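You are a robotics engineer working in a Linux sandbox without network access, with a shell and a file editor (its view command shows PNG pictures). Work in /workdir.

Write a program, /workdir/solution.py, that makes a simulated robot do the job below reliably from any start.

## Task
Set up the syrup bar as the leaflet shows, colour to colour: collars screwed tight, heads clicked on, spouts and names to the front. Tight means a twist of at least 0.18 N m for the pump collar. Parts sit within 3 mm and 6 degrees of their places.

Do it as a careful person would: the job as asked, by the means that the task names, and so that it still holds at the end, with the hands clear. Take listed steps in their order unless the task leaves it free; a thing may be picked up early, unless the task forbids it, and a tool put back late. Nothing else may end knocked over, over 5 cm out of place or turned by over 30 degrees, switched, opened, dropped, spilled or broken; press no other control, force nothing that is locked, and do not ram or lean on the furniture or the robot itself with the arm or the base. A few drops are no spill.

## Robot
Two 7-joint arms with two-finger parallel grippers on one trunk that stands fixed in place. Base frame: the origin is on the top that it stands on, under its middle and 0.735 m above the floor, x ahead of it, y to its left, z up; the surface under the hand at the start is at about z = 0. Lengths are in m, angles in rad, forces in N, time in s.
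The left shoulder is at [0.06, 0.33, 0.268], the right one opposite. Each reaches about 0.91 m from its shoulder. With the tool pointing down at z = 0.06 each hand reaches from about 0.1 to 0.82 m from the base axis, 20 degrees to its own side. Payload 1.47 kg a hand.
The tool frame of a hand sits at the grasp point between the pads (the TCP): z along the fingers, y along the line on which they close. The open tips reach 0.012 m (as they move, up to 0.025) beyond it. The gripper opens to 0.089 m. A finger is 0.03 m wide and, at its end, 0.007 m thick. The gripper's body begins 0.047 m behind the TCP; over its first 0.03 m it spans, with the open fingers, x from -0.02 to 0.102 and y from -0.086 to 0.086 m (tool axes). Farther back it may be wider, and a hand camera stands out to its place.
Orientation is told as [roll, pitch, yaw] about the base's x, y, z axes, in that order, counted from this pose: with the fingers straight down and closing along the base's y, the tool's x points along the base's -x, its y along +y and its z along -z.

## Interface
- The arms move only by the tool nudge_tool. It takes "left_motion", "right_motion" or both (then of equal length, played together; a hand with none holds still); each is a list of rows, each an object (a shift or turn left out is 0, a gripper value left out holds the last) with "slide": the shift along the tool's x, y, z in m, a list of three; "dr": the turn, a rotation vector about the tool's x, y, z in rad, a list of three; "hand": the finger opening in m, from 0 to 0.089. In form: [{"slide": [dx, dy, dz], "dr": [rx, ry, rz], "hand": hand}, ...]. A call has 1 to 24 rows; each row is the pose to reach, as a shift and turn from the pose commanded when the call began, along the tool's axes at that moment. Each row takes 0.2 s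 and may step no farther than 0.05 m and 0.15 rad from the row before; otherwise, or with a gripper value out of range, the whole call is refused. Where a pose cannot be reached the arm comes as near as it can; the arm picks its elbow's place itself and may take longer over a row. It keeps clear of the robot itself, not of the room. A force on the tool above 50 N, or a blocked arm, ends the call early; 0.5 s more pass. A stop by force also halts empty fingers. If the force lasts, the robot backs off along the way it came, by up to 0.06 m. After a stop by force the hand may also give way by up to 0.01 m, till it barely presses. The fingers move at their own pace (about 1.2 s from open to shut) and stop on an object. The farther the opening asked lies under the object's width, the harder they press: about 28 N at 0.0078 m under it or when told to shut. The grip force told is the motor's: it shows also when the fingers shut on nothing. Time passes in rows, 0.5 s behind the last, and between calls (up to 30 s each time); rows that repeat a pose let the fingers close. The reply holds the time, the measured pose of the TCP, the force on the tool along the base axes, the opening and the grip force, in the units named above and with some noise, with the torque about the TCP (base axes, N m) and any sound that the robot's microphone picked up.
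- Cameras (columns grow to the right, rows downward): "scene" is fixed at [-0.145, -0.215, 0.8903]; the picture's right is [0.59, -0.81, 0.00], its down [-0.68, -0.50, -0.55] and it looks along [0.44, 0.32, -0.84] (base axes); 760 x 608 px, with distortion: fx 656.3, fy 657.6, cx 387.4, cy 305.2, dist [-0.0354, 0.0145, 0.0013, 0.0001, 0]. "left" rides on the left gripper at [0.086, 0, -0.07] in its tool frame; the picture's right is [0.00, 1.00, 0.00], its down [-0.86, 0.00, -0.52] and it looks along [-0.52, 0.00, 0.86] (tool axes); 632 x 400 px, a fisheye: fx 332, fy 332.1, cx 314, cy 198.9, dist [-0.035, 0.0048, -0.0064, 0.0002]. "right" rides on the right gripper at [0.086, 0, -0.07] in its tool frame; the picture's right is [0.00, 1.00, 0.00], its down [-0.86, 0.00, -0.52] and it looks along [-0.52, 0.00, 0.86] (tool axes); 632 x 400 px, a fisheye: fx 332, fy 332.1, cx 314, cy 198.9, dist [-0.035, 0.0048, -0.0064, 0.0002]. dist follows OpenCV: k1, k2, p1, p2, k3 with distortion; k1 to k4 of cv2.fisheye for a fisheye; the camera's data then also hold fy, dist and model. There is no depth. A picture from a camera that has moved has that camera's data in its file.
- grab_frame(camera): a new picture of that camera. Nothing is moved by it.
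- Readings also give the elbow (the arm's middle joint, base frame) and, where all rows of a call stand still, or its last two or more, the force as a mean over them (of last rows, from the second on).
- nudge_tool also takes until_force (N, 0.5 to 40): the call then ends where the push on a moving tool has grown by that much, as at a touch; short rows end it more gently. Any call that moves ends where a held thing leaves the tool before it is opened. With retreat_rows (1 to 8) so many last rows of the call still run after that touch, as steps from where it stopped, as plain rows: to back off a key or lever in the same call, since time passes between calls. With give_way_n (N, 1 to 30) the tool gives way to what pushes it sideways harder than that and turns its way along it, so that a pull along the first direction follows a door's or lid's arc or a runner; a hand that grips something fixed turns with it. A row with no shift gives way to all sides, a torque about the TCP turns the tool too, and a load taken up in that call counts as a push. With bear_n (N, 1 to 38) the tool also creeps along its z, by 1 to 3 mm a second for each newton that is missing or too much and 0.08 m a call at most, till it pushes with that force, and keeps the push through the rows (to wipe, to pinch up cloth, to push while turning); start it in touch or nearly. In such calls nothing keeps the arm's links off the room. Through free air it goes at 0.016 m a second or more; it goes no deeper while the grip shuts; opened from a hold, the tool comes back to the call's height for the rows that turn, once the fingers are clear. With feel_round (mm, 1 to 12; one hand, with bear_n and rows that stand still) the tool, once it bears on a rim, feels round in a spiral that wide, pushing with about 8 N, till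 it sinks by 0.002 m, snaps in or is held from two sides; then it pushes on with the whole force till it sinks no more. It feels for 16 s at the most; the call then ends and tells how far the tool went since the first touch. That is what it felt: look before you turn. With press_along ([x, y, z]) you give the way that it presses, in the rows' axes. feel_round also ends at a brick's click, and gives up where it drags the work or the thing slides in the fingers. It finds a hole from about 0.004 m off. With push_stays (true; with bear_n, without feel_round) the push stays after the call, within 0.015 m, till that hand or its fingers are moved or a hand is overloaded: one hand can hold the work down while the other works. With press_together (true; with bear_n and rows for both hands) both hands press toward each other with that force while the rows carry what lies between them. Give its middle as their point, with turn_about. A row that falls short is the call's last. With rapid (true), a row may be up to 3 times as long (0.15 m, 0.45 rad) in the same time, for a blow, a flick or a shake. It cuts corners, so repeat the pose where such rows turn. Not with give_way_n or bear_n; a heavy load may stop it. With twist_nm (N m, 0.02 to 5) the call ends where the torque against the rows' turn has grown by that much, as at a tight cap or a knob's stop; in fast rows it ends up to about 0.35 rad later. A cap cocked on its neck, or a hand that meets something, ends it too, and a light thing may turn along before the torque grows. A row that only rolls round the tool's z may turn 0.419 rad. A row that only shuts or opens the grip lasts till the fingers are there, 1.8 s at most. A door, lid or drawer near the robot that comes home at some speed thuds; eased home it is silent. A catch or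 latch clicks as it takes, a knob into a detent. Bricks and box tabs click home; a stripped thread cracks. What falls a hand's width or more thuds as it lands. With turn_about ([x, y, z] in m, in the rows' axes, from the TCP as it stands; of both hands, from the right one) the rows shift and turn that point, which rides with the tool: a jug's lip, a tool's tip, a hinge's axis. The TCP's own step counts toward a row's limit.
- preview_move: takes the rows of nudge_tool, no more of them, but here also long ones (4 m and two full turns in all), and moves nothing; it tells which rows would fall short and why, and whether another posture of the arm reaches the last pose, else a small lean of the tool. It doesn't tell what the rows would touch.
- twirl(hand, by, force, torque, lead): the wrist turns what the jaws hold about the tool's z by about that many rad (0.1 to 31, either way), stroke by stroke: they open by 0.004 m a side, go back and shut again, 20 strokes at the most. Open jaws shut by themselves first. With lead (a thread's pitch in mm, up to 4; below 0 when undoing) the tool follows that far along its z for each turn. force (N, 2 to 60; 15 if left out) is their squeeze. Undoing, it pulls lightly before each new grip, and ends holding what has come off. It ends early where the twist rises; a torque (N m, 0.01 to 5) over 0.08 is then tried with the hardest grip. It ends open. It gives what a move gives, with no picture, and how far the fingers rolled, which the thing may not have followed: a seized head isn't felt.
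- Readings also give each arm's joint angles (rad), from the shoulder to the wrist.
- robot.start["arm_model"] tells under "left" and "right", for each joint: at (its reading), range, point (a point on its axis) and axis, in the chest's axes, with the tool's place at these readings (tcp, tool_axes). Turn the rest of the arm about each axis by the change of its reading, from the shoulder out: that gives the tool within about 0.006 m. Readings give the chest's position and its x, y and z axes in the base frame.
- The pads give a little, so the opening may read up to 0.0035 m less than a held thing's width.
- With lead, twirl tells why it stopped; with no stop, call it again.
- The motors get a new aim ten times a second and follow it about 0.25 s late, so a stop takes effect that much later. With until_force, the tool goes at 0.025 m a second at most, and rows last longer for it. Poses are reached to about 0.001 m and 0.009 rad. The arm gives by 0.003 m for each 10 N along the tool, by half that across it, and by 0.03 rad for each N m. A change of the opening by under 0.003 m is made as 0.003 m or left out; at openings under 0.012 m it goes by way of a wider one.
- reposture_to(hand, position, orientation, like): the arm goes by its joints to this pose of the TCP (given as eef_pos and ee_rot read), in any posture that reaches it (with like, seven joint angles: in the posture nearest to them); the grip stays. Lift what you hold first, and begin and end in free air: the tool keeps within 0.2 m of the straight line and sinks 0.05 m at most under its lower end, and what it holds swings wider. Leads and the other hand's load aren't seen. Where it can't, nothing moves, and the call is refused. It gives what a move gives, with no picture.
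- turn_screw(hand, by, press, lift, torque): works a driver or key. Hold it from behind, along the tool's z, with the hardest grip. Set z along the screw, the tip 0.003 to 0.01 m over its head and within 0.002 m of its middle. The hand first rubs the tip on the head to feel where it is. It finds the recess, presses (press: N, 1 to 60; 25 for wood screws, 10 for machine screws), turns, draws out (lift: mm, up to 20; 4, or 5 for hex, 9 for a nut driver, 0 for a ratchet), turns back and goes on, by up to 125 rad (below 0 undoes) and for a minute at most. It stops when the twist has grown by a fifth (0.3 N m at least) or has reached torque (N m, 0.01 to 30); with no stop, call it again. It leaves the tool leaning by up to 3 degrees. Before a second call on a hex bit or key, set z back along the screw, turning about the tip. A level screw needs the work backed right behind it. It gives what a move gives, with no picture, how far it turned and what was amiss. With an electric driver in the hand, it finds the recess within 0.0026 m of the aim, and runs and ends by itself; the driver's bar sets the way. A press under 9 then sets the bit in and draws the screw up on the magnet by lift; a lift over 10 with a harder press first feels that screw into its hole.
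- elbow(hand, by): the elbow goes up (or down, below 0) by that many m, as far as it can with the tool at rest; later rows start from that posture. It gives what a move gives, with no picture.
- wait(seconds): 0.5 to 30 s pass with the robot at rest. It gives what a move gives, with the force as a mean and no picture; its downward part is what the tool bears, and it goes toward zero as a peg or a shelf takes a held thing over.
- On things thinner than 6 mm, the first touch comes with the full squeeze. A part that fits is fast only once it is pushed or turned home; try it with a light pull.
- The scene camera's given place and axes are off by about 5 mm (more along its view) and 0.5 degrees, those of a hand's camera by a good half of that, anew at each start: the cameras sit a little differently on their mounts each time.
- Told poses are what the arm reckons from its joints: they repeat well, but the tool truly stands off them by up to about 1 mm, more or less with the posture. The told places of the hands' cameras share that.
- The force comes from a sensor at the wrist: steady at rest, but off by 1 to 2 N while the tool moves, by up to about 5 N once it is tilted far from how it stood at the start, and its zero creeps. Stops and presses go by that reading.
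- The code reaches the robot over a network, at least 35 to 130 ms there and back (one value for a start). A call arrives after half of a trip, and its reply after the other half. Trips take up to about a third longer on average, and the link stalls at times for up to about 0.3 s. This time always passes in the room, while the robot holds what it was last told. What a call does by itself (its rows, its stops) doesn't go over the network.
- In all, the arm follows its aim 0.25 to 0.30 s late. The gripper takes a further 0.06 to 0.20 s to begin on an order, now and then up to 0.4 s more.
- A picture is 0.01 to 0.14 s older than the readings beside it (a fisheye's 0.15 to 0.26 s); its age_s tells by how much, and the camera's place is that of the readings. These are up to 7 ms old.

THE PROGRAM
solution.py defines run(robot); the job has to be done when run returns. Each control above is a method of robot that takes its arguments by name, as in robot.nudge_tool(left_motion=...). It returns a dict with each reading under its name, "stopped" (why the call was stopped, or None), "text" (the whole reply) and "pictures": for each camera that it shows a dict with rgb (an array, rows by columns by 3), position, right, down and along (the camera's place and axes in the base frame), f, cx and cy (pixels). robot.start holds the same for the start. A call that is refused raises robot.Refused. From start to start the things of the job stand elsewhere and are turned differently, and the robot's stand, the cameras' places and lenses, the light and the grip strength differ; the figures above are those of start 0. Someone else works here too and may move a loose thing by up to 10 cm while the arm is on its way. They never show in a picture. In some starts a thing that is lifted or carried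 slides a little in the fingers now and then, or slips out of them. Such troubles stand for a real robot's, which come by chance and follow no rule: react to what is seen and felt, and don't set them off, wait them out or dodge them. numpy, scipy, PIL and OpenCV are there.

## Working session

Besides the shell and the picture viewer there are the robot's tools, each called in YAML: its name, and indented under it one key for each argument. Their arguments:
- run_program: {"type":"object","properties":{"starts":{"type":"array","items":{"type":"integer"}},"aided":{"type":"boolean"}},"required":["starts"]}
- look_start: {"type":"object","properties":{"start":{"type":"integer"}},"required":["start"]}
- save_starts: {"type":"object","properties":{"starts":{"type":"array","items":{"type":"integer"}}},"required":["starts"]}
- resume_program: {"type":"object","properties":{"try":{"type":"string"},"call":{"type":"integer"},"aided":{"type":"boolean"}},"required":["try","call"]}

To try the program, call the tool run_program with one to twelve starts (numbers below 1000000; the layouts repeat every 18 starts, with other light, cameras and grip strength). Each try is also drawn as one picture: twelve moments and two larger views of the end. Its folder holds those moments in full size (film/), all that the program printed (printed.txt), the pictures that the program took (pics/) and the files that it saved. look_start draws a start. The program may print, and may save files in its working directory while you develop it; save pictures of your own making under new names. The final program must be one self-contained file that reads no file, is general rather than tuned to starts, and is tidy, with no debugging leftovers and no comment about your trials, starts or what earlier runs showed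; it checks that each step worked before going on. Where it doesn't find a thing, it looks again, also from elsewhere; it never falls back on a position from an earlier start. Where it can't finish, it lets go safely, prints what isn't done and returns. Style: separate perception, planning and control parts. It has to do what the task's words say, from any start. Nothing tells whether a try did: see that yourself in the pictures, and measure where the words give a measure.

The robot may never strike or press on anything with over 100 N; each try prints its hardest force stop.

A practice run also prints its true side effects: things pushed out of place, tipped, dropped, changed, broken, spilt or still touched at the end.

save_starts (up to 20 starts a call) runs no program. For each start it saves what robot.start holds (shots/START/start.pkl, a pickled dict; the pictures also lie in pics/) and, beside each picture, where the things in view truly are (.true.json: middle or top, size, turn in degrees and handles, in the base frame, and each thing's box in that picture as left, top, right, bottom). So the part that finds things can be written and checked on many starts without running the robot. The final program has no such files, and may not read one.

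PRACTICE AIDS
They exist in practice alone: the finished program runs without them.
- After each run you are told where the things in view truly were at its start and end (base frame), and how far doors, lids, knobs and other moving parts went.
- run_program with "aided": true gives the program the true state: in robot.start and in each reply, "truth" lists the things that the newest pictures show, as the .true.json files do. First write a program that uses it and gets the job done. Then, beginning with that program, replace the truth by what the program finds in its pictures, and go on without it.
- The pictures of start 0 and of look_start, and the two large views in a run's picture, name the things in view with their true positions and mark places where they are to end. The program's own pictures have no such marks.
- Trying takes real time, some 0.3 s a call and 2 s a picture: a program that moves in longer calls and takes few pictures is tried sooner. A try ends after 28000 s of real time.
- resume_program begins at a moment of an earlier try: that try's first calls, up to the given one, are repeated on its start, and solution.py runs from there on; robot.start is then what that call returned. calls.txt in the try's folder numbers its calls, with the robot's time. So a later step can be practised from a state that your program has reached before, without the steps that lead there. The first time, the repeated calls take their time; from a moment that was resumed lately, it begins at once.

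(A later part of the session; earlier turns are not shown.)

```bash
cd /workdir && cat src/c_*.py src/d_*.py
```

```text
# ======================================================================================
# The robot's body: kinematics, and balls that cover it
# ======================================================================================

SIDES = ('left', 'right')
MIRROR = {'left': -1, 'right': 1}
SHOULDER = {'left': np.array([0.06, 0.33, 0.268]), 'right': np.array([0.06, -0.33, 0.268])}
LINK_STEPS = np.array([[0, 0, 0], [0, 0, 0], [0, 0, 0.293], [0.0525, 0, 0], [-0.0775, 0, 0.3425],
                       [0, 0, 0], [-0.076, 0, 0.097], [0, 0, 0.1498]])
JOINT_RANGE = np.array([[-3.054, -2.02, -3.054, -0.05, -3.054, -1.658, -3.054],
                        [3.054, 2.06, 3.054, 3.159, 3.054, 3.107, 3.054]])
JOINT_SPARE = np.array([[0.2, 0.05, 0.2, 0.65, 0.2, 0.1, 0.2], [0.2, 0.05, 0.2, 0.03, 0.2, 0.1, 0.2]])
TOOL = 8
WIDE_OPEN = 0.089

# link, x, y, z, radius
LINK_BALLS = np.array([
    (0, 0, 0, -.245, .06), (0, 0, 0, -.19, .055), (0, 0, 0, -.14, .052),
    (1, 0, 0, -.09, .05), (1, 0, 0, -.04, .05), (1, 0, 0, 0, .052), (1, 0, .035, 0, .052),
    (2, 0, .08, 0, .056), (2, 0, .08, .06, .048), (2, 0, .06, .115, .052), (2, 0, 0, .125, .052),
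    (2, 0, 0, .17, .05),
    (3, 0, 0, -.07, .05), (3, .005, 0, -.02, .05), (3, .0525, .005, 0, .05), (3, .0525, -.04, 0, .048),
    (4, 0, -.085, 0, .052), (4, -.03, -.085, .045, .045), (4, -.06, -.075, .085, .048),
    (4, -.0775, 0, .1, .05), (4, -.0775, -.03, .09, .05), (4, -.0775, 0, .16, .048),
    (5, 0, 0, -.14, .046), (5, 0, -.04, -.11, .03), (5, 0, -.075, -.075, .028), (5, 0, -.075, 0, .04),
    (5, 0, -.075, -.04, .03),
    (6, 0, -.025, 0, .042), (6, 0, .015, 0, .046), (6, -.076, 0, -.015, .046), (6, -.076, 0, .035, .044),
    (6, -.076, 0, .075, .042),
    (8, 0, 0, -.066, .023), (8, 0, 0, -.098, .031), (8, 0, .048, -.165, .012), (8, .055, 0, -.108, .012),
    *[(8, x, sign * y, z, radius) for sign in (-1, 1)
      for x, y, z, radius in ((0, .03, -.066, .023), (0, .022, -.098, .031), (0, .008, -.135, .04),
                              (-.043, .01, -.091, .016), (-.043, .01, -.108, .016), (.091, .006, -.083, .021))]])
MAST_BALLS = np.array([(0, 0, .025, .052), (.04, 0, .075, .035), (-.05, 0, .075, .035), (-.125, .01, .8, .075)]
                      + [(-.16 * t, 0, .09 + .63 * t, .028) for t in np.linspace(0, 1, 16)])


def joint_turn(axis, angles):
    """Rotation matrices about y (axis 1) or z (axis 2)."""
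    a, b = (2, 0) if axis == 1 else (0, 1)
    turn = np.zeros(np.shape(angles) + (3, 3))
    turn[..., axis, axis] = 1
    turn[..., a, a] = turn[..., b, b] = np.cos(angles)
    turn[..., b, a] = np.sin(angles)
    turn[..., a, b] = -turn[..., b, a]
    return turn


def link_frames(side, joints):
    """Origins and axes of the base, the seven links and the tool, for any array of postures."""
    joints = np.asarray(joints, float)
    origins = [np.broadcast_to(SHOULDER[side], joints.shape[:-1] + (3,))]
    axes = [np.broadcast_to(np.eye(3), joints.shape[:-1] + (3, 3))]
    for i in range(7):
        origins.append(origins[-1] + axes[-1] @ LINK_STEPS[i])
        axes.append(axes[-1] @ (joint_turn(1, joints[..., i]) if i % 2
                                else joint_turn(2, MIRROR[side] * joints[..., i])))
    origins.append(origins[-1] + axes[-1] @ LINK_STEPS[7])
    axes.append(axes[-1] * [-1, -1, 1])
    return np.stack(origins, -2), np.stack(axes, -3)


def tool_at(side, joints):
    origins, axes = link_frames(side, joints)
    return pose_of(origins[TOOL], axes[TOOL])


def postures_for(side, tools):
    """Joint angles for tool poses, with the elbow up and in the arm's plane, and which of them are valid."""
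    tools = np.asarray(tools)
    wrist = tools[:, :3, 3] - (LINK_STEPS[6, 2] + LINK_STEPS[7, 2]) * tools[:, :3, 2] - SHOULDER[side]
    heading, out, high = np.arctan2(wrist[:, 1], wrist[:, 0]), length(wrist[:, :2]) + LINK_STEPS[6, 0], wrist[:, 2]
    upper, fore = LINK_STEPS[2] + LINK_STEPS[3], LINK_STEPS[4]
    span = np.hypot(out, high)

    def lean(link, other, sign):
        cosine = (link @ link + span ** 2 - other @ other) / (2 * length(link) * span)
        return np.arctan2(out, high) + sign * np.arccos(np.clip(cosine, -1, 0.999)) - np.arctan2(link[0], link[2])

    shoulder, elbow, zero = lean(upper, fore, -1), lean(fore, upper, 1), 0 * span
    roll = heading - np.arctan2(tools[:, 0, 1], -tools[:, 1, 1])
    joints = np.column_stack([MIRROR[side] * heading, shoulder, zero, elbow - shoulder, zero, np.pi - elbow,
                              MIRROR[side] * roll])
    for _ in range(12):
        origins, axes = link_frames(side, joints)
        miss = np.hstack([tools[:, :3, 3] - origins[:, TOOL],
                          turn_of(tools[:, :3, :3] @ axes[:, TOOL].transpose(0, 2, 1))])
        hinges = np.stack([axes[:, i + 1, :, 1] if i % 2 else MIRROR[side] * axes[:, i + 1, :, 2] * (i != 2)
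                           for i in range(7)], 1)
        effect = np.dstack([np.cross(hinges, origins[:, TOOL:] - origins[:, 1:TOOL]), hinges])
        step = (effect @ np.linalg.solve(effect.transpose(0, 2, 1) @ effect + 1e-5 * np.eye(6), miss[..., None]))[..., 0]
        joints += step / np.maximum(1, np.abs(step).max(1, keepdims=True) / 0.4)
    joints[:, 6] = wrap(joints[:, 6])
    inside = np.all((joints > JOINT_RANGE[0] + JOINT_SPARE[0]) & (joints < JOINT_RANGE[1] - JOINT_SPARE[1]), axis=1)
    return joints, inside & (length(miss) < 1e-3)


def fingertip(gap):
    """How far the fingers reach beyond the tool's origin."""
    return np.interp(gap, [0, 0.037, 0.052, 0.07, WIDE_OPEN], [0.025, 0.0245, 0.0225, 0.0185, 0.012])


def finger_solids(gap):
    """The fingers and their knuckles in the tool's frame."""
    tip = fingertip(gap)
    return [block('finger', width, thick, tip - back, tip - front, (0, sign * (gap / 2 + inset + thick / 2)))
            for sign in (-1, 1)
            for width, inset, thick, back, front in ((0.03, 0, 0.008, 0.045, 0), (0.02, 0.002, 0.013, 0.06, 0.022),
                                                     (0.024, 0.002, 0.032, 0.09, 0.052))]


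def arm_balls(side, joints, extra=()):
    """Middles and radii of the balls that cover an arm, and of extra ones that ride on its tool."""
    balls = np.vstack([LINK_BALLS, *[(TOOL, *ball) for ball in extra]])
    balls[balls[:, 0] < TOOL, 2] *= MIRROR[side]
    origins, axes = link_frames(side, joints)
    links = balls[:, 0].astype(int)
    return origins[..., links, :] + (axes[..., links, :, :] @ balls[:, 1:4, None])[..., 0], balls[:, 4]


def body_solids(postures, gaps, camera):
    """The robot as solids with their poses, as far as it can hide things from a camera."""
    placed = [(disc(None, 2 * r, -r, r), pose_of(at)) for *at, r in MAST_BALLS]
    for side in SIDES:
        middles, radii = arm_balls(side, postures[side])
        placed += [(disc(None, 2 * r, -r, r), pose_of(at)) for at, r, link in zip(middles, radii, LINK_BALLS[:, 0])
                   if side != camera or link < 6]
        placed += [(solid, tool_at(side, postures[side])) for solid in finger_solids(gaps[side])]
    return placed


# ======================================================================================
# Perception: pictures, outlines of models in them, fits and searches
# ======================================================================================

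def ramp(values, low, high):
    return np.clip((values - low) / (high - low), 0, 1)


# How much a pixel looks like a paint, from its logarithmic red/green, green/blue and brightness
# relative to the wood of the table.
PAINTS = {
    'red': lambda rg, gb, light: ramp(rg - 0.25 * np.maximum(gb, 0), 0.12, 0.28),
    'green': lambda rg, gb, light: ramp(np.minimum(0.75 * gb, 0) - rg, 0.14, 0.32),
    'yellow': lambda rg, gb, light: np.interp(gb - 1.5 * np.maximum(np.abs(rg) - 0.17, 0), (-0.2, 0.1, 0.3), (-0.6, 0, 1)),
    'black': lambda rg, gb, light: ramp(-gb, 0.14, 0.28) * ramp(-light, -0.2, 0.15) * ramp(-rg, -0.05, 0.08),
    'white': lambda rg, gb, light: ramp(-gb, 0.1, 0.22) * ramp(light, -0.6, -0.3) * ramp(-np.abs(rg + 0.2), -0.3, -0.2),
    'wood': lambda rg, gb, light: ramp(-np.hypot(1.5 * rg, gb), -0.25, -0.12),
    'walnut': lambda rg, gb, light: 2.5 * np.clip(0.5 * rg - light, -0.5, 1.2),
    'shade': lambda rg, gb, light: -2.5 * light,
    'any': lambda rg, gb, light: 0 * light,
}
CELL = 0.004
TABLE_GRID = np.stack(np.meshgrid(np.arange(240) * CELL - 0.1, np.arange(384) * CELL - 0.56, indexing='ij'), -1)
MOUNT_SLACK = (0.004, 0.004, 0.004, 0.01, 0.01, 0.01)
EDGES_PER_VIEW = 25      # more edge points of one thing in one view than this tell nothing new
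SHOWN_ABOVE = {'card': HOLDER_TOP + 0.001, 'pump': RACK_TOP - 0.001}      # where they stand upright


class View:
    """A picture, its camera, and the parts of the robot that may hide things in it."""

    def __init__(self, picture, mount, robot_solids, fingertips=None):
        self.told = pose_of(picture['position'],
                            Rotation.from_matrix(np.column_stack(
                                [picture['right'], picture['down'], picture['along']])).as_matrix())
        self.mount, self.robot_solids, self.fingertips = mount, robot_solids, fingertips
        self.fisheye = picture.get('model') == 'fisheye'
        self.focal = np.array([picture['f'], picture.get('fy', picture['f'])])
        self.centre = np.array([picture['cx'], picture['cy']])
        self.dist = np.array(picture.get('dist', np.zeros(5)), float)
        self.rgb = cv2.GaussianBlur(np.asarray(picture['rgb'], np.float32), (0, 0), 0.7)
        self.size = np.array(self.rgb.shape[1::-1])
        logs = np.log(self.rgb + 8)
        tones = np.dstack([logs[..., 0] - logs[..., 1], logs[..., 1] - logs[..., 2], logs[..., 1]])
        self.tones = tones - self.wood_tone(tones[::3, ::3].reshape(-1, 3))
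        self.maps = {}

    @staticmethod
    def wood_tone(tones):
        wood = np.array([0.26, 0.37, 4.75], np.float32)
        for width in (0.16, 0.12, 0.1):
            near = tones[(length(tones[:, :2] - wood[:2]) < width) & (tones[:, 2] > 4.0)]
            if len(near) > 300:
                wood = np.median(near, axis=0)
        return wood

    @property
    def pose(self):
        return self.told @ self.mount

    def paint(self, name):
        if name not in self.maps:
            self.maps[name] = PAINTS[name](*np.moveaxis(self.tones, 2, 0)).astype(np.float32)
        return self.maps[name]

    def project(self, points):
        """Pixels of points; those behind or far beside the camera land well outside the picture."""
        pose, k = self.pose, self.dist
        local = (points - pose[:3, 3]) @ pose[:3, :3]
        radius = length(local[..., :2])[..., None] + 1e-12
        angle = np.arctan2(radius, local[..., 2:])
        if self.fisheye:
            t = angle ** 2
            flat = local[..., :2] / radius * angle * (1 + t * (k[0] + t * (k[1] + t * (k[2] + t * k[3]))))
        else:
            flat = local[..., :2] / radius * np.tan(np.minimum(angle, 1.0))
            t = (flat ** 2).sum(-1, keepdims=True)
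            flat = (flat * (1 + t * (k[0] + t * (k[1] + t * k[4])) + 2 * (flat @ k[[3, 2]])[..., None])
                    + t * k[[3, 2]])
        return self.centre + self.focal * np.where(angle < 1.05, flat, 3.0)

    def on_level(self, pixels, height):
        """Where the lines of sight of pixels meet a level plane."""
        undistort = cv2.fisheye.undistortPoints if self.fisheye else cv2.undistortPoints
        flat = undistort(((pixels - self.centre) / self.focal).reshape(-1, 1, 2), np.eye(3), self.dist)[:, 0]
        rays = np.column_stack([flat, np.ones(len(flat))]) @ self.pose[:3, :3].T
        return self.pose[:3, 3] + rays * (height - self.pose[2, 3]) / np.minimum(rays[:, 2:], -1e-3)

    def shows(self, pixels):
        return np.all((pixels > 3) & (pixels < self.size - 4), axis=-1)

    def sample(self, image, pixels):
        """Values of an image at a two-dimensional array of pixels."""
        return cv2.remap(image, pixels.astype(np.float32), None, cv2.INTER_LINEAR, borderMode=cv2.BORDER_REPLICATE)


class Outline:
    """The points of a thing's silhouette that should show as edges in a view."""

    def __init__(self, thing, pose, view, scenery, spacing=3.0):
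        eye, above = view.pose[:3, 3], SHOWN_ABOVE.get(thing.kind, -1) if tilt_of(pose) < 0.5 else -1
        traces = {k: self.trace(carry(pose, solid.corners), eye, spacing / view.focal[0])
                  for k, solid in enumerate(thing.solids) if solid.paint}
        points, outward = (np.vstack(part) for part in zip(*traces.values()))
        source = np.concatenate([[k] * len(trace[0]) for k, trace in traces.items()])
        paints = np.array([str(solid.paint) for solid in thing.solids])[source]
        outward *= length(points - eye)[:, None] / view.focal[0]
        own = Obstacles([(solid, pose) for solid in thing.solids])
        free = self.unhidden(own, eye, points + 1.5 * outward, paints, source) & (points[:, 2] > above)
        self.whole = max(free.sum(), 1)
        free &= view.shows(view.project(points))
        for step in (0.0, 3.0, -3.0):
            free[free] = self.unhidden(scenery, eye, (points + step * outward)[free], paints[free])
        self.view, self.points, self.paints = view, points[free], paints[free]
        self.close = ramp(-length(self.points - eye), -0.25, -0.19)      # from near by, an edge of any colour tells
        self.pixels = view.project(self.points)
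        self.slopes = np.stack([view.project(self.points + 1e-4 * axis) - self.pixels
                                for axis in np.eye(3)], -1) / 1e-4
        tangents = np.einsum('nij,nj->ni', self.slopes, np.cross(self.points - eye, outward[free]))
        self.normals = unit(tangents[:, ::-1] * [1, -1])

    @staticmethod
    def trace(corners, eye, spacing):
        """Points round a convex body as seen from the eye, and the way out from it at each."""
        ahead = unit(corners.mean(0) - eye)
        across = unit(np.cross(ahead, [0.1, 0.9, 0.4]))
        local = (corners - eye) @ np.column_stack([across, np.cross(ahead, across), ahead])
        flat = local[:, :2] / np.maximum(local[:, 2:], 0.01)
        ring = corners[cv2.convexHull(flat.astype(np.float32), returnPoints=False)[:, 0]]
        ring = np.vstack([ring, ring[:1]])
        rays = unit(ring - eye)
        run = np.concatenate([[0], np.cumsum(length(np.diff(rays, axis=0)))])
        count = int(np.clip(run[-1] / spacing, 8, 150))
        marks = (np.arange(count) + 0.5) * run[-1] / count
        side = np.searchsorted(run, marks) - 1
        points = np.column_stack([np.interp(marks, run, ring[:, i]) for i in range(3)])
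        return points, unit(np.cross(rays[side + 1], rays[side]))

    @staticmethod
    def unhidden(obstacles, eye, points, paints, source=None):
        """Nothing stands before the points, and what lies behind them has another paint."""
        if not obstacles.solids:
            return np.ones(len(points), bool)
        entry = obstacles.entries(eye, points)
        if source is not None:
            entry[np.arange(len(points)), source] = np.inf
        first = entry.min(1)
        behind = np.array([str(solid.paint) for solid in obstacles.solids])[entry.argmin(1)]
        alike = (behind == paints) | (behind == 'finger') & (paints == 'black')
        return np.isinf(first) | ((1 - first) * length(points - eye) < 0.004) & ~alike

    def contrast(self, pixels, width=2.0):
        """How much more each point's paint shows inside than outside; pixels is (points, tries, 2)."""
        result = np.zeros(pixels.shape[:2])
        for name in set(self.paints):
            mine, image = self.paints == name, self.view.paint(name)
            step = width * self.normals[mine, None]
            result[mine] = self.view.sample(image, pixels[mine] - step) - self.view.sample(image, pixels[mine] + step)
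        return np.clip(result, -0.5, 1)

    def edges(self, reach):
        """How far out from each point its edge lies in the picture (pixels), and how clearly."""
        steps = np.arange(-reach - 1, reach + 1.25, 0.5)
        line = self.pixels[:, None] + steps[:, None] * self.normals[:, None]
        tangents = self.normals[:, None, ::-1] * [1, -1]
        colours = sum(self.view.sample(self.view.rgb, line + k * tangents) for k in (-1, 0, 1)) / 3
        change = length(colours[:, 2:] - colours[:, :-2])
        peaks = (change[:, 1:-1] >= change[:, :-2]) & (change[:, 1:-1] > change[:, 2:])
        clear = (ramp(change[:, 1:-1] / (length(colours[:, 2:-2]) + 30), 0.01, 0.07)
                 * np.maximum(self.contrast(line[:, 2:-2]), 0.4 * self.close[:, None] * (reach <= 3)) * peaks)
        best = (clear * change[:, 1:-1] ** 0.5 * np.exp(-0.5 * (steps[2:-2] / reach) ** 2)).argmax(1)
        rows = np.arange(len(best))
        before, top, after = (change[rows, best + k] for k in range(3))
        between = (after - before) / np.maximum(2 * (2 * top - before - after), 1e-6)
        return steps[best + 2] + 0.5 * np.clip(between, -0.5, 0.5), clear[rows, best]

    def effect(self, frame):
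        """Pixels that the points move outward for shifts along and turns about the axes of a frame."""
        pull = np.einsum('ni,nij->nj', self.normals, self.slopes)
        return np.hstack([pull @ frame[:3, :3], np.cross(self.points - frame[:3, 3], pull) @ frame[:3, :3]])


def scenery_for(thing, view, things):
    if thing is not None and thing is view.fingertips:
        return Obstacles([])
    return Obstacles(view.robot_solids + [placed for other in things if other is not thing for placed in other.placed()])


def adjust(movable, views, things, slack, mounts=(), reaches=(6, 4, 3, 2, 2), pivot=None):
    """Moves things, and camera mounts, until the outlines lie on the edges in the views.

    slack: how far a thing may be off along and about its own origin's base axes (six numbers).
    With a pivot, the things move as one body, along and about the axes of that pose.
    """
    bodies = [[thing] for thing in movable] if pivot is None else [movable]
    spread = np.array(list(slack) * len(bodies) + list(MOUNT_SLACK) * len(mounts)) + 1e-9
    moved = np.zeros(len(spread))
    sights = [(k, thing, view) for k, body in enumerate(bodies) for thing in body for view in views]
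    sights += [(None, view.fingertips, view) for view in views if mounts and view.fingertips]
    for reach in reaches:
        frames = [pose_of(body[0].pose[:3, 3]) if pivot is None else pivot for body in bodies]
        rows, misses, weights = [], [], []
        for k, thing, view in sights:
            outline = Outline(thing, thing.pose, view, scenery_for(thing, view, things))
            if len(outline.points) < 8:
                continue
            row = np.zeros((len(outline.points), len(spread)))
            if k is not None:
                row[:, 6 * k:6 * k + 6] = outline.effect(frames[k])
            for m, mount in enumerate(mounts, len(bodies)):
                if view.mount is mount:
                    row[:, 6 * m:6 * m + 6] = -outline.effect(view.pose)
            miss, clear = outline.edges(reach)
            rows.append(row * spread)
            misses.append(miss)
            weights.append(clear * min(1.0, EDGES_PER_VIEW / len(miss)))
        if not rows:
            return
        rows, misses, weights = np.vstack(rows), np.concatenate(misses), np.concatenate(weights)
        step = np.zeros(len(spread))
        for scale in np.geomspace(reach, reach / 4, 5):
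            weighted = rows.T * weights / (1 + ((misses - rows @ step) / scale) ** 2) ** 2
            step = np.linalg.solve(weighted @ rows + np.eye(len(step)), weighted @ misses - moved)
        moved += step
        changes = [pose_of(*np.split(part, 2)) for part in (step * spread).reshape(-1, 6)]
        for body, frame, change in zip(bodies, frames, changes):
            for thing in body:
                thing.pose = frame @ change @ inverse(frame) @ thing.pose
        for mount, change in zip(mounts, changes[len(bodies):]):
            mount[:] = mount @ change


def support(thing, views, things):
    """The share of a thing's outline that shows as it should, and how many whole outlines were in view."""
    shown = seen = 0.0
    for view in views:
        outline = Outline(thing, thing.pose, view, scenery_for(thing, view, things))
        if len(outline.points):
            shown += outline.edges(2)[1].sum() / outline.whole
            seen += len(outline.points) / outline.whole
    return shown / max(seen, 1e-6), seen


def top_view(views, things, paint, height):
    """The paint on a level over the table, averaged over the views, and how many views see each cell.

    Cells that known things hide, or behind which they show that paint, are not seen.
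    """
    points = np.dstack([TABLE_GRID, np.full(TABLE_GRID.shape[:2], height)])
    sparse = points[1::3, 1::3]
    total, count = np.zeros((2, *points.shape[:2]), np.float32)
    for view in views:
        pixels, scenery = view.project(points), scenery_for(None, view, things)
        limits = [np.inf if solid.paint == paint else 0.99 for solid in scenery.solids]
        clear = view.shows(pixels[1::3, 1::3])
        clear[clear] = np.all(scenery.entries(view.pose[:3, 3], sparse[clear]) >= limits, axis=1)
        seen = view.shows(pixels) & clear.repeat(3, 0).repeat(3, 1)
        total += seen * np.clip(view.sample(view.paint(paint), pixels), 0, 1)
        count += seen
    return total / np.maximum(count, 1), count


def footprint_filter(solids, rest):
    """A filter for top views: positive under the solids in this rest, negative on a rim round them."""
    shapes = [carry(rest, solid.corners)[:, 1::-1] for solid in solids]
    half = int(np.abs(np.vstack(shapes)).max() / CELL) + 7
    under = np.zeros((2 * half + 1, 2 * half + 1), np.uint8)
    for corners in shapes:
        cv2.fillConvexPoly(under, cv2.convexHull(np.round(corners / CELL + half).astype(np.int32)), 1)
    rim = cv2.dilate(under, np.ones((11, 11))) - cv2.dilate(under, np.ones((3, 3)))
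    return under / under.sum() - rim / rim.sum()


def guesses(thing, views, things, rests, allowed, most=5):
    """Yields poses for each spot at which the top view shows the thing's first paint in about its shape."""
    solids = [solid for solid in thing.solids if solid.paint == thing.solids[0].paint]
    paint, count = top_view(views, things, solids[0].paint, carry(rests[0], solids[0].corners)[:, 2].mean())
    paint *= count / (count + 1)
    scores = np.array([cv2.filter2D(paint, -1, footprint_filter(solids, rest)) for rest in rests]) * allowed
    least = max(0.04, 0.3 * scores.max())
    for _ in range(most):
        _, i, j = np.unravel_index(scores.argmax(), scores.shape)
        here = scores[:, max(i - 2, 0):i + 3, max(j - 2, 0):j + 3].max((1, 2))
        if here.max() < least:
            return
        yield [shifted(rests[k], (*TABLE_GRID[i, j], 0)) for k in np.argsort(-here)[:8] if here[k] > 0.6 * here.max()]
        scores[:, length(TABLE_GRID - TABLE_GRID[i, j]) < 0.045] = 0


def best_match(thing, views, things, poses, span=0.02, axes=np.eye(3)[:2]):
    """The pose, near one of those given, whose outline has the best contrast in the views; and its score."""
    steps = np.linspace(-span, span, 17)
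    shifts = np.stack(np.meshgrid(steps, steps, indexing='ij'), -1).reshape(-1, 2) @ axes
    sceneries = [scenery_for(thing, view, things) for view in views]
    best = 0.0, None
    for pose in poses:
        total, seen = np.zeros((17, 17)), 0.0
        for view, scenery in zip(views, sceneries):
            if not view.shows(view.project(carry(pose, thing.solids[0].corners))).any():
                continue
            scale = view.focal[0] / apart(view.pose, pose)
            outline = Outline(thing, pose, view, scenery, max(3.0, span * scale / 4))
            if len(outline.points):
                pixels = outline.pixels[:, None] + (outline.slopes @ shifts.T).transpose(0, 2, 1)
                score = outline.contrast(pixels, max(2.0, span * scale / 8)).sum(0).reshape(17, 17) / outline.whole
                total += 0.8 * cv2.dilate(score, np.ones((3, 3))) + 0.2 * score
                seen += len(outline.points) / outline.whole
        total *= 1 - 0.1 * length(shifts).reshape(17, 17) / span
        if total.max() / (seen + 0.3) > best[0]:
            best = total.max() / (seen + 0.3), shifted(pose, shifts[total.argmax()])
    return best


def find_wall(views, things, facing):
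    """The pose of the wall that ends the table in about this direction, or None."""
    wood, count = top_view(views, things, 'wood', 0.0)
    known = cv2.erode((count > 0).astype(np.uint8), np.ones((5, 5))) > 0
    slope = np.dstack(np.gradient(cv2.GaussianBlur(wood, (0, 0), 1)))[known]
    best = 0.15 / CELL, None
    for angle in facing + np.radians(np.arange(-15, 15.5, 0.5)):
        normal = np.array([np.cos(angle), np.sin(angle)])
        cells = np.maximum(TABLE_GRID[known] @ normal / CELL, 0).round().astype(int)
        drop = np.convolve(np.bincount(cells, -slope @ normal), np.ones(5), 'same')
        drop[:int(0.5 / CELL)] = 0
        if drop.max() > best[0]:
            best = drop.max(), flat_pose(*(normal * drop.argmax() * CELL), angle - np.pi / 2)
    return best[1]
```

```bash
cd /workdir && cat src/e_*.py src/f_*.py
```

```text
# ======================================================================================
# Perception: what is known about the room
# ======================================================================================

def turns(count, period, height=0.0):
    return [flat_pose(0, 0, k * period / count, height) for k in range(count)]


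# How things stand before they are picked up, in the order in which they are looked for.
RESTS = {'caddy': turns(72, 2 * np.pi), 'bottle': turns(6, np.pi / 2), 'card': turns(18, np.pi, HOLDER_FLOOR),
         'head': turns(24, 2 * np.pi), 'pump': turns(1, 0, RACK_TOP), 'collar': turns(1, 0)}
ON_ITS_FOOT = (0.006, 0.006, 0, 0, 0, 0.15)
NEARLY_KNOWN = (0.003, 0.003, 0, 0, 0, 0.08)
ON_ITS_SEAT = (0.002, 0.002, 0.003, 0, 0, 0.08)
IN_THE_FINGERS = (0.0002, 0.0002, 0.002, 0.002, 0.05, 0.1)
SWINGS = np.linspace(-0.4, 0.4, 21)
RECOGNISED, STILL_THERE = 0.33, 0.28      # the shares of an outline that have to show


class Scene:
    """The things in the room. Those that are not found, or are in a hand, have no pose."""

    def __init__(self):
        self.leaflet, self.caddy, self.rack, self.holder = map(Thing, ('leaflet', 'caddy', 'rack', 'holder'))
        self.walls = {facing: Thing('wall') for facing in (0, np.pi / 2, -np.pi / 2)}
        self.parts = {kind: {colour: Thing(kind, colour) for colour in COLOURS} for kind in SEAT_HEIGHTS}
        self.loose = [self.caddy] + [part for kind in list(RESTS)[1:] for part in self.parts[kind].values()]
        self.fixtures = [self.leaflet, self.rack, self.holder, *self.walls.values()]
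        self.things = self.loose + self.fixtures

    def missing(self):
        return [thing for thing in self.loose if thing.pose is None]

    def find_room(self, views):
        if self.leaflet.pose is None:
            anchors = itertools.product(np.arange(0.38, 0.63, 0.08), np.arange(-0.2, 0.3, 0.08),
                                        np.radians(np.arange(-114, -65, 4)))
            self.leaflet.pose = best_match(self.leaflet, views, [], [flat_pose(*anchor) for anchor in anchors], 0.048)[1]
        if self.leaflet.pose is not None:
            adjust([self.leaflet], [view for view in views if view.fisheye], [], (0.02, 0.02, 0, 0, 0, 0.1), reaches=(8, 4))
        for facing, wall in self.walls.items():
            wall.pose = find_wall(views, [self.leaflet], facing)

    def free_cells(self):
        """The cells of the table on which a thing that is not yet found may stand."""
        taken = Obstacles([placed for thing in self.things if thing.kind not in ('rack', 'holder') for placed in thing.placed()])
        feet = np.array([(0, 0)] + [SHOULDER[side][:2] for side in SIDES])
        cells = TABLE_GRID[1::3, 1::3]
        free = ((taken.distance(np.dstack([cells, np.full(cells.shape[:2], 0.015)])) > 0.004) & (cells[..., 0] > 0)
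                & (length(cells[:, :, None] - feet).min(-1) > 0.07))
        return free.repeat(3, 0).repeat(3, 1)

    def find(self, thing, views, least=RECOGNISED):
        """Looks for a thing all over the table."""
        thing.pose, best = None, (0.0, None)
        for poses in list(guesses(thing, views, self.things, RESTS[thing.kind], self.free_cells())):
            thing.pose = best_match(thing, views, self.things, poses, 0.016)[1]
            if thing.pose is not None:
                adjust([thing], views, self.things, ON_ITS_FOOT, reaches=(5, 3, 2))
                share, seen = support(thing, views, self.things)
                thing.score = share, seen  #D
                if share > least and seen > 0.5 and share * seen / (seen + 1) > best[0]:
                    best = share * seen / (seen + 1), thing.pose
        thing.pose = best[1]
        if thing.kind == 'card' and thing.pose is not None and thing.pose[:3, 1] @ thing.pose[:3, 3] < 0:
            thing.pose = thing.pose @ flat_pose(0, 0, np.pi)

    def place_stands(self):
        """The rack and the holder stand under their rows of three."""
        for stand, kind, pitch in ((self.rack, 'pump', PUMP_PITCH), (self.holder, 'card', CARD_PITCH)):
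            spots = np.array([part.pose[:2, 3] for part in self.parts[kind].values() if part.pose is not None])
            if len(spots) == 3 and abs(cdist(spots, spots).max() - 2 * pitch) < 0.015:
                along = np.linalg.svd(spots - spots.mean(0))[2][0]
                stand.pose = flat_pose(*spots.mean(0), np.arctan2(along[1], along[0]))

    def survey(self, views, mounts):
        """Finds what is missing, then fits all things and the cameras' mounts together; twice over."""
        for least in (0.7 * RECOGNISED, RECOGNISED):
            for thing in self.loose:
                if thing.pose is None or support(thing, views, self.things)[0] < 0.5:
                    self.find(thing, views, least)
            adjust([thing for thing in self.loose if thing.pose is not None], views, self.things, ON_ITS_FOOT, mounts)
            self.place_stands()

    def refit(self, body, views, slack=NEARLY_KNOWN):
        """Fits things that stand together to close views; tells whether the newest view still shows them."""
        before = [thing.pose for thing in body]
        adjust(body, views, self.things, slack, reaches=(9, 6, 4, 3, 2, 2), pivot=pose_of(body[0].pose[:3, 3]))
        shares, seen = np.array([support(thing, views[-1:], self.things) for thing in body]).T
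        DBG.fit(body, views, shares, seen)  #D
        if seen.max() > 0.25 and shares @ seen > STILL_THERE * seen.sum():
            return True
        for thing, pose in zip(body, before):
            thing.pose = pose
        return seen.max() <= 0.25

    def gone(self, things, view):
        """Those of the things that the view should show well and doesn't."""
        lost = []
        for thing in things:
            before = thing.pose
            adjust([thing], [view], self.things, NEARLY_KNOWN, reaches=(6, 3))
            share, seen = support(thing, [view], self.things)
            thing.pose = before
            if seen > 0.6 and share < 0.5 * STILL_THERE:
                lost.append(thing)
        return lost

    def fit_in_hand(self, load, in_hand, tool, view):
        """The pose in the tool's frame at which the view shows a held part, or None. It may have sunk or swung."""
        part, pad = Thing(load.kind, load.colour), tool @ pose_of(GRIPS[load.kind].pad)
        for solid in part.solids:
            if solid.paint == 'white' and solid.frame[2, 3] > 0:
                solid.paint = 'any'     # white does not show in the shadow of the fingers
        swings = [pad @ pose_of(turn=(0, swing, 0)) @ inverse(pad) @ tool @ in_hand for swing in SWINGS]
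        slid = best_match(part, [view], self.things, swings, 0.008, axes=np.array([0.03 * tool[:3, 0], UP]))[1]
        part.pose = tool @ in_hand
        best = support(part, [view], self.things)[0], part.pose
        DBG.fit([part], [view], [best[0]], [0], 'held')  #D
        if slid is not None:
            part.pose = slid
            adjust([part], [view], self.things, IN_THE_FINGERS[:5] + (0.2 * (part.kind == 'head'),), reaches=(4, 3, 2, 2), pivot=pad)
            share = support(part, [view], self.things)[0]
            DBG.fit([part], [view], [share], [0], 'slid') if share > best[0] + 0.03 else 0  #D
            if share > best[0] + 0.08:
                best = share, part.pose
        part.pose = best[1] if best[0] > 0.8 * STILL_THERE else None
        view.robot_solids = view.robot_solids + part.placed()
        return None if part.pose is None else inverse(tool) @ part.pose


# ======================================================================================
# Planning: grasps, clearances and paths
# ======================================================================================

class Grip(NamedTuple):
    pinch: tuple        # in the part's frame
    pad: tuple          # the same point in the tool's frame
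    floor: float        # the fingertips stay above this height of the part
    width: float
    opening: float
    squeeze: float      # the opening asked for to hold it
    yaws: tuple         # of the tool about the pinch
    leans: tuple        # of the tool about the closing line, best first; below 0 lowers the camera
    fits: tuple         # the yaws at which the part fits its seat
    entry: float        # height above its seat at which it may first touch


ROUND = tuple(np.arange(12) * np.pi / 6)
SQUARE = ROUND[::3]
ACROSS = (np.pi / 2, -np.pi / 2)
UPRIGHT = (0, -0.25, 0.25, -0.45)
GRIPS = {
    'bottle': Grip((0, 0, 0.082), (0, 0, 0.013), 0.05, 0.0495, 0.076, 0.0, SQUARE, UPRIGHT + (0.45, -0.65, 0.65), SQUARE, 0.026),
    'pump': Grip((0, 0, 0.011), (0, 0, 0.019), 0.0045, 0.0147, 0.035, 0.0, ROUND, UPRIGHT, ROUND, 0.108),
    'collar': Grip((0, 0, 0.009), (0, 0, 0.017), 0.002, 0.037, 0.056, 0.0, ROUND, UPRIGHT, ROUND, 0.057),
    'head': Grip((0, 0, 0.021), (0, 0, 0.007), 0.003, 0.0255, 0.045, 0.0, tuple(np.outer((1, 0.8, 1.2), ACROSS).flat),
                 UPRIGHT, (0,), 0.013),
    'card': Grip((0, 0, 0.038), (-0.006, 0, 0.0155), 0.02, 0.052, 0.064, 0.048, ACROSS[:1],
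                 (-0.55, -0.47, -0.65, -0.4, -0.8), (0,), 0.016),
    'caddy': Grip((0.04, POCKET_Y, 0.028), (0, 0, 0.017), 0.018, 0.028, 0.05, 0.0, ACROSS, UPRIGHT[:1], (0,), 0.0),
    'rack': Grip((0, 0, 0.116), (0, 0, 0.006), 0.09, 0.044, 0.066, 0.0, (0, np.pi), UPRIGHT, (0,), 0.0),
}
OVER_ALL = 0.215        # nothing on the table but the leaflet is this high
ROOMY = 0.015           # more clearance than this earns nothing
SWEEP = np.array([0.5, 0.5, 0.3, 0.3, 0.2, 0.2, 0.08])      # about how far a radian of each joint moves the hand


def tool_down(x, y, z, yaw, lean=0.0):
    return flat_pose(x, y, yaw, z) @ pose_of(turn=TOOL_DOWN) @ pose_of(turn=(0, lean, 0))


def grasps_of(kind):
    """Tool poses in a part's frame, each with a price for being less handy."""
    grip = GRIPS[kind]
    for yaw, (rank, lean) in itertools.product(grip.yaws, enumerate(grip.leans)):
        tool = tool_down(*grip.pinch, yaw, lean) @ inverse(pose_of(grip.pad))
        lowest = carry(tool, [(x, 0, fingertip(grip.width)) for x in (-0.015, 0.015)])[:, 2].min()
        yield raised(tool, max(grip.floor - lowest, 0)), 0.25 * rank


def gripped(kind, seen, grasp):
    """The pose in the tool's frame of a part that was seen there, once the pads have centred and squared it."""
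    in_hand = pose_of(seen[:3, 3], grasp[:3, :3].T) if kind == 'bottle' else seen
    return shifted(in_hand, (carry(seen, GRIPS[kind].pinch) * [1, 0, 1]) - carry(in_hand, GRIPS[kind].pinch))


def finger_balls(gap):
    tip = fingertip(gap)
    return [(x, sign * (gap / 2 + out), tip - back, radius) for sign in (-1, 1)
            for xs, out, back, radius in (((-0.011, 0, 0.011), 0.004, 0.0045, 0.0045), ((-0.011, 0.011), 0.004, 0.014, 0.005),
                                          ((-0.007, 0.007), 0.008, 0.028, 0.009), ((-0.007, 0.007), 0.008, 0.043, 0.009),
                                          ((0,), 0.019, 0.064, 0.017), ((0,), 0.022, 0.085, 0.02))
            for x in xs]


def load_balls(thing, in_hand):
    """Balls in the tool's frame that cover a held part."""
    balls = []
    for solid in thing.solids:
        radius = length(solid.half[:2]) if solid.corner < solid.half[0] else solid.half[0]
        balls += [(*carry(in_hand @ solid.frame, (0, 0, z)), radius)
                  for z in np.linspace(-1, 1, 5) * max(solid.half[2] - radius / 2, 0)]
    return balls


def headroom(tool, balls):
    """How far the tool has to rise for the balls that ride on it to pass over everything."""
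    balls = np.vstack([LINK_BALLS[LINK_BALLS[:, 0] == TOOL, 1:], balls])
    return OVER_ALL - (carry(tool, balls[:, :3])[:, 2] - balls[:, 3]).min()


def column(tool, balls):
    """Tool poses on the way straight up from this one to where it can travel."""
    rise = max(headroom(tool, balls), 0.04)
    return [raised(tool, share * rise) for share in (0, 0.08, 0.2, 0.4, 0.7, 1)]


def other(side):
    return SIDES[1 - SIDES.index(side)]


def high_posture(side, heading, radius, height, roll=0.0):
    """A posture with the tool pointing down; the heading counts outward from straight ahead."""
    heading = -MIRROR[side] * heading
    x, y = SHOULDER[side][:2] + radius * np.array([np.cos(heading), np.sin(heading)])
    return postures_for(side, [tool_down(x, y, height, heading + np.pi - MIRROR[side] * roll)])[0][0]


PARKS = {side: [high_posture(side, heading, radius, 0.42, roll) for heading in (0.8, 1.3, 0.3, 1.8, 2.3, -0.2)
                for radius, roll in ((0.3, 0), (0.42, 0), (0.3, 1.5), (0.2, 1.5))] for side in SIDES}


def gaps_between(middles, radii, balls):
    """For balls at an array of places, the gap to the nearest of a list of fixed balls."""
    return (cdist(middles.reshape(-1, 3), balls[:, :3]) - balls[:, 3]).min(1).reshape(middles.shape[:-1]) - radii


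class Space:
    """The room that one arm has among the things, the mast and the other arm."""

    def __init__(self, side, things, riding, idle=None):
        """riding: balls of the fingers and their load; idle: the other arm's posture, if it is settled."""
        self.side, self.riding = side, riding
        self.obstacles = Obstacles([placed for thing in things for placed in thing.placed()])
        balls = np.column_stack(arm_balls(other(side), np.zeros(7) if idle is None else idle, finger_balls(WIDE_OPEN)))
        self.bodies = np.vstack([balls[:6] if idle is None else balls, MAST_BALLS])
        self.links = np.concatenate([LINK_BALLS[:, 0], np.full(len(riding), TOOL + 1)])

    def from_bodies(self, postures):
        middles, radii = arm_balls(self.side, postures, self.riding)
        return gaps_between(middles, radii, self.bodies)[:, self.links >= 2].min(1) - 0.012

    def clearance(self, postures, floor=0.0):
        """The least gap round the arm at each posture. Down at the table the hand needs less room."""
        middles, radii = arm_balls(self.side, postures, self.riding)
        low, far, fingers = self.links <= 2, self.links >= 5, self.links > TOOL
        things = np.minimum(self.obstacles.distance(middles), middles[..., 2] - floor) - radii
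        things -= np.select([self.links < TOOL, self.links == TOOL], [0.01, 0.002], 0.0)
        if not floor:
            things[:, self.links == TOOL] *= 1.6
            things[:, fingers] = 4 * (self.obstacles.distance(middles[:, fingers]) - radii[fingers])
        itself = length(middles[:, far, None] - middles[:, None, low]) - radii[far, None] - radii[low] - 0.02
        return np.min([things[:, self.links > 2].min(1), itself.min((1, 2)), self.from_bodies(postures)], axis=0)

    def rate(self, columns):
        """For lists of tool poses: the postures along each and its price, which is inf where it is not clear."""
        columns = np.asarray(columns)
        joints, valid = postures_for(self.side, columns.reshape(-1, 4, 4))
        joints, valid = joints.reshape(*columns.shape[:2], 7), valid.reshape(columns.shape[:2]).all(1)
        valid &= np.abs(np.diff(joints, axis=1)).max((1, 2), initial=0) < 1.0
        gap = np.full(len(columns), -1.0)
        if valid.any():
            gap[valid] = self.clearance(joints[valid].reshape(-1, 7)).reshape(valid.sum(), -1).min(1)
        price = (2 * (1 - np.minimum(gap / ROOMY, 1)) + 2 * (np.abs(joints[..., 6]).max(1) / 2.85) ** 6
                 + ramp(joints[..., 3].max(1), 2.9, 3.15) + 0.6 * ramp(-joints[..., 3].min(1), -1.9, -0.7)
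                 + ramp(np.abs(joints[..., 4]).max(1), 0.8, 2.0))
        return joints, np.where(gap > 0, price, np.inf)

    def path(self, start, goal):
        """Postures that lead from start to goal high over the table, or None."""
        floor = OVER_ALL - 0.02
        needed = min(ROOMY, *(self.clearance(np.array([start, goal]), floor) - 0.003))
        routes = [[goal]]
        for radius, height in ((0.42, 0.42), (0.3, 0.42), (0.2, 0.42), (0.2, 0.32), (0.3, 0.5), (0.16, 0.5)):
            bent = high_posture(self.side, 0, radius, height) * [0, 1, 1, 1, 1, 1, 0]
            leave, arrive = (bent + end * [1, 0, 0, 0, 0, 0, 1] for end in (start, goal))
            routes += [[(leave + arrive) / 2, goal], [leave, goal], [arrive, goal], [leave, arrive, goal]]
        for route in routes:
            legs = list(zip([start] + route, route))
            swept = np.vstack([np.linspace(a, b, 2 + int(np.abs(b - a) @ SWEEP / 0.012)) for a, b in legs])
            if self.clearance(swept, floor).min() >= needed:
                return [stop for a, b in legs for stop in np.linspace(a, b, 2 + int(np.abs(b - a)[:6].max()))[1:]]
        return None


def parks_for(side, postures, things, riding, idle):
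    """Postures of the other arm that leave room for these of this arm, the best first."""
    parks = [idle] + list(itertools.compress(PARKS[other(side)], Space(
        other(side), things, finger_balls(WIDE_OPEN)).clearance(np.array(PARKS[other(side)])) > ROOMY))
    room = np.minimum([Space(side, [], riding, park).from_bodies(postures).min() for park in parks], 0.05).round(3)
    return [parks[k] for k in np.argsort(-room, kind='stable') if room[k] > 0]


def plan_travel(side, postures, things, riding, now):
    """Paths for the other arm to make way and for this arm to reach the last of the postures, or None."""
    idle = other(side)
    for park in parks_for(side, postures, things, riding, now[idle]):
        away = [] if park is now[idle] else Space(idle, things, finger_balls(WIDE_OPEN), now[side]).path(now[idle], park)
        there = None if away is None else Space(side, things, riding, park).path(now[side], postures[-1])
        if there:
            return away, there
    return None


class Reach(NamedTuple):
    price: float
    side: str
    choice: int             # which of the tool poses on offer
    postures: np.ndarray    # from the tool pose up to where the arm travels


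def reaches(tools, things, fingers, loads=None, sides=SIDES):
    """The ways to get to any of the tool poses from above, the cheapest first; loads has balls for each pose."""
    columns, found = [column(tool, fingers + load) for tool, load in zip(tools, loads or itertools.repeat([]))], []
    for side in sides:
        postures, prices = Space(side, things, fingers).rate(columns)
        found += [Reach(prices[k], side, k, postures[k]) for k in np.flatnonzero(np.isfinite(prices))]
    return sorted(found, key=lambda reach: reach.price)


def has_room(reach, things, fingers, now):
    return bool(parks_for(reach.side, reach.postures, things, fingers, now[other(reach.side)]))


class Transfer(NamedTuple):
    price: float
    thing: Thing
    grasp: np.ndarray       # the tool's pose in the thing's frame
    pick: Reach
    put: Reach


def plan_transfer(thing, goal, things, now):
    """The best grasp with which one arm can both take a thing and set it at the goal, or None."""
    grip = GRIPS[thing.kind]
    things, fingers = [each for each in things if each is not thing], finger_balls(grip.opening)
    grasps, handiness = zip(*grasps_of(thing.kind))
    loads = [load_balls(thing, inverse(grasp)) for grasp in grasps] if thing.kind in SEAT_HEIGHTS else None
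    picks, puts = (reaches([pose @ grasp for grasp in grasps], things, fingers, loads) for pose in (thing.pose, goal))
    turned = np.array([[flat_pose(0, 0, fit) @ grasp for fit in grip.fits] for grasp in grasps])
    alike = (np.abs(turned[:, :, None] - np.array(grasps)).max((3, 4)) < 1e-6).any(1)
    pairs = [Transfer(pick.price + put.price + handiness[pick.choice], thing, grasps[pick.choice], pick, put)
             for pick in picks for put in puts if pick.side == put.side and alike[pick.choice, put.choice]]
    return next((pair for pair in sorted(pairs, key=lambda pair: pair.price)
                 if has_room(pair.pick, things, fingers, now) and has_room(pair.put, things, fingers, now)), None)


def with_rolls(postures):
    """The postures, and those through which the wrist may roll from the first."""
    return np.vstack([[[*postures[0][:6], roll] for roll in np.linspace(-3, 3, 21)], postures])


def can_twirl(side, posture, things, idle):
    space = Space(side, things, finger_balls(GRIPS['collar'].opening), idle)
    return tool_at(side, posture)[2, 2] < -0.999 and space.clearance(with_rolls([posture])).min() > 0.002


def plan_twirl(collar, things, now):
    """An upright grasp of a seated collar, where possible with room for the wrist to roll all round; or None."""
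    things, fingers = [each for each in things if each is not collar], finger_balls(GRIPS['collar'].opening)
    grasps = [grasp for grasp, price in grasps_of('collar') if not price]
    ways = reaches([collar.pose @ grasp for grasp in grasps], things, fingers)
    rolling = [way._replace(postures=with_rolls(way.postures)) for way in ways if can_twirl(way.side, way.postures[0], things, None)]
    return next((Transfer(way.price, collar, grasps[way.choice], way, way) for way in rolling + ways
                 if has_room(way, things, fingers, now)), None)


def card_price(caddy, fixtures, now):
    """How awkward the worst card slot is to reach once the caddy stands full at this pose."""
    things = fixtures + [Thing('caddy', None, caddy)] + [
        Thing(kind, colour, seat_of(kind, colour, caddy)) for kind in ('bottle', 'collar', 'head') for colour in COLOURS]
    grasps, handiness = zip(*grasps_of('card'))
    fingers, loads = finger_balls(GRIPS['card'].opening), [load_balls(Thing('card'), inverse(grasp)) for grasp in grasps]
    worst = 0.0
    for colour in COLOURS:
        puts = reaches([seat_of('card', colour, caddy) @ grasp for grasp in grasps], things, fingers, loads)
        worst = max(worst, next((put.price + handiness[put.choice] for put in puts
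                                 if has_room(put, things, fingers, now)), np.inf))
        if np.isinf(worst):
            break
    return worst


def slides_of(thing, things, distances, angles):
    """Yields the poses to which a thing can be slid without touching anything, each with a price."""
    obstacles = Obstacles([placed for each in things if each is not thing for placed in each.placed()])
    half = np.vstack([solid.corners for solid in thing.solids]).max(0)
    rim = np.array([(x, y, z) * half for x in np.linspace(-1, 1, 21) for y in np.linspace(-1, 1, 9) for z in (0.2, 1)])
    feet = np.array([(0, 0, 0, 0.055)] + [(*SHOULDER[side][:2], 0, 0.07) for side in SIDES])
    for distance, angle in itertools.product(distances, angles):
        for heading in np.arange(12 if distance else 1) * np.pi / 6:
            shift = distance * np.array([np.cos(heading), np.sin(heading), 0])
            way = [shifted(thing.pose, share * shift) @ flat_pose(0, 0, share * angle) for share in (0.4, 0.7, 1)]
            swept = np.vstack([carry(pose, rim) for pose in way])
            if min(obstacles.distance(swept).min(), gaps_between(swept * [1, 1, 0], 0, feet).min(), swept[:, 0].min() - 0.02) > 0.012:
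                yield way[-1], 10 * distance + abs(angle)


def plan_slide(thing, things, now, price_at, bearable, distances, angles):
    """The transfer and goal that bring price_at(pose) lowest by sliding a thing, or None if it is as well left."""
    standing = price_at(thing.pose)
    if standing < bearable:
        return None
    offers = sorted(((price_at(goal) + price, goal) for goal, price in slides_of(thing, things, distances, angles)),
                    key=lambda offer: offer[0])
    for price, goal in offers:
        transfer = plan_transfer(thing, goal, things, now) if price < standing - 0.5 else None
        if transfer:
            return transfer, goal
    return None
```

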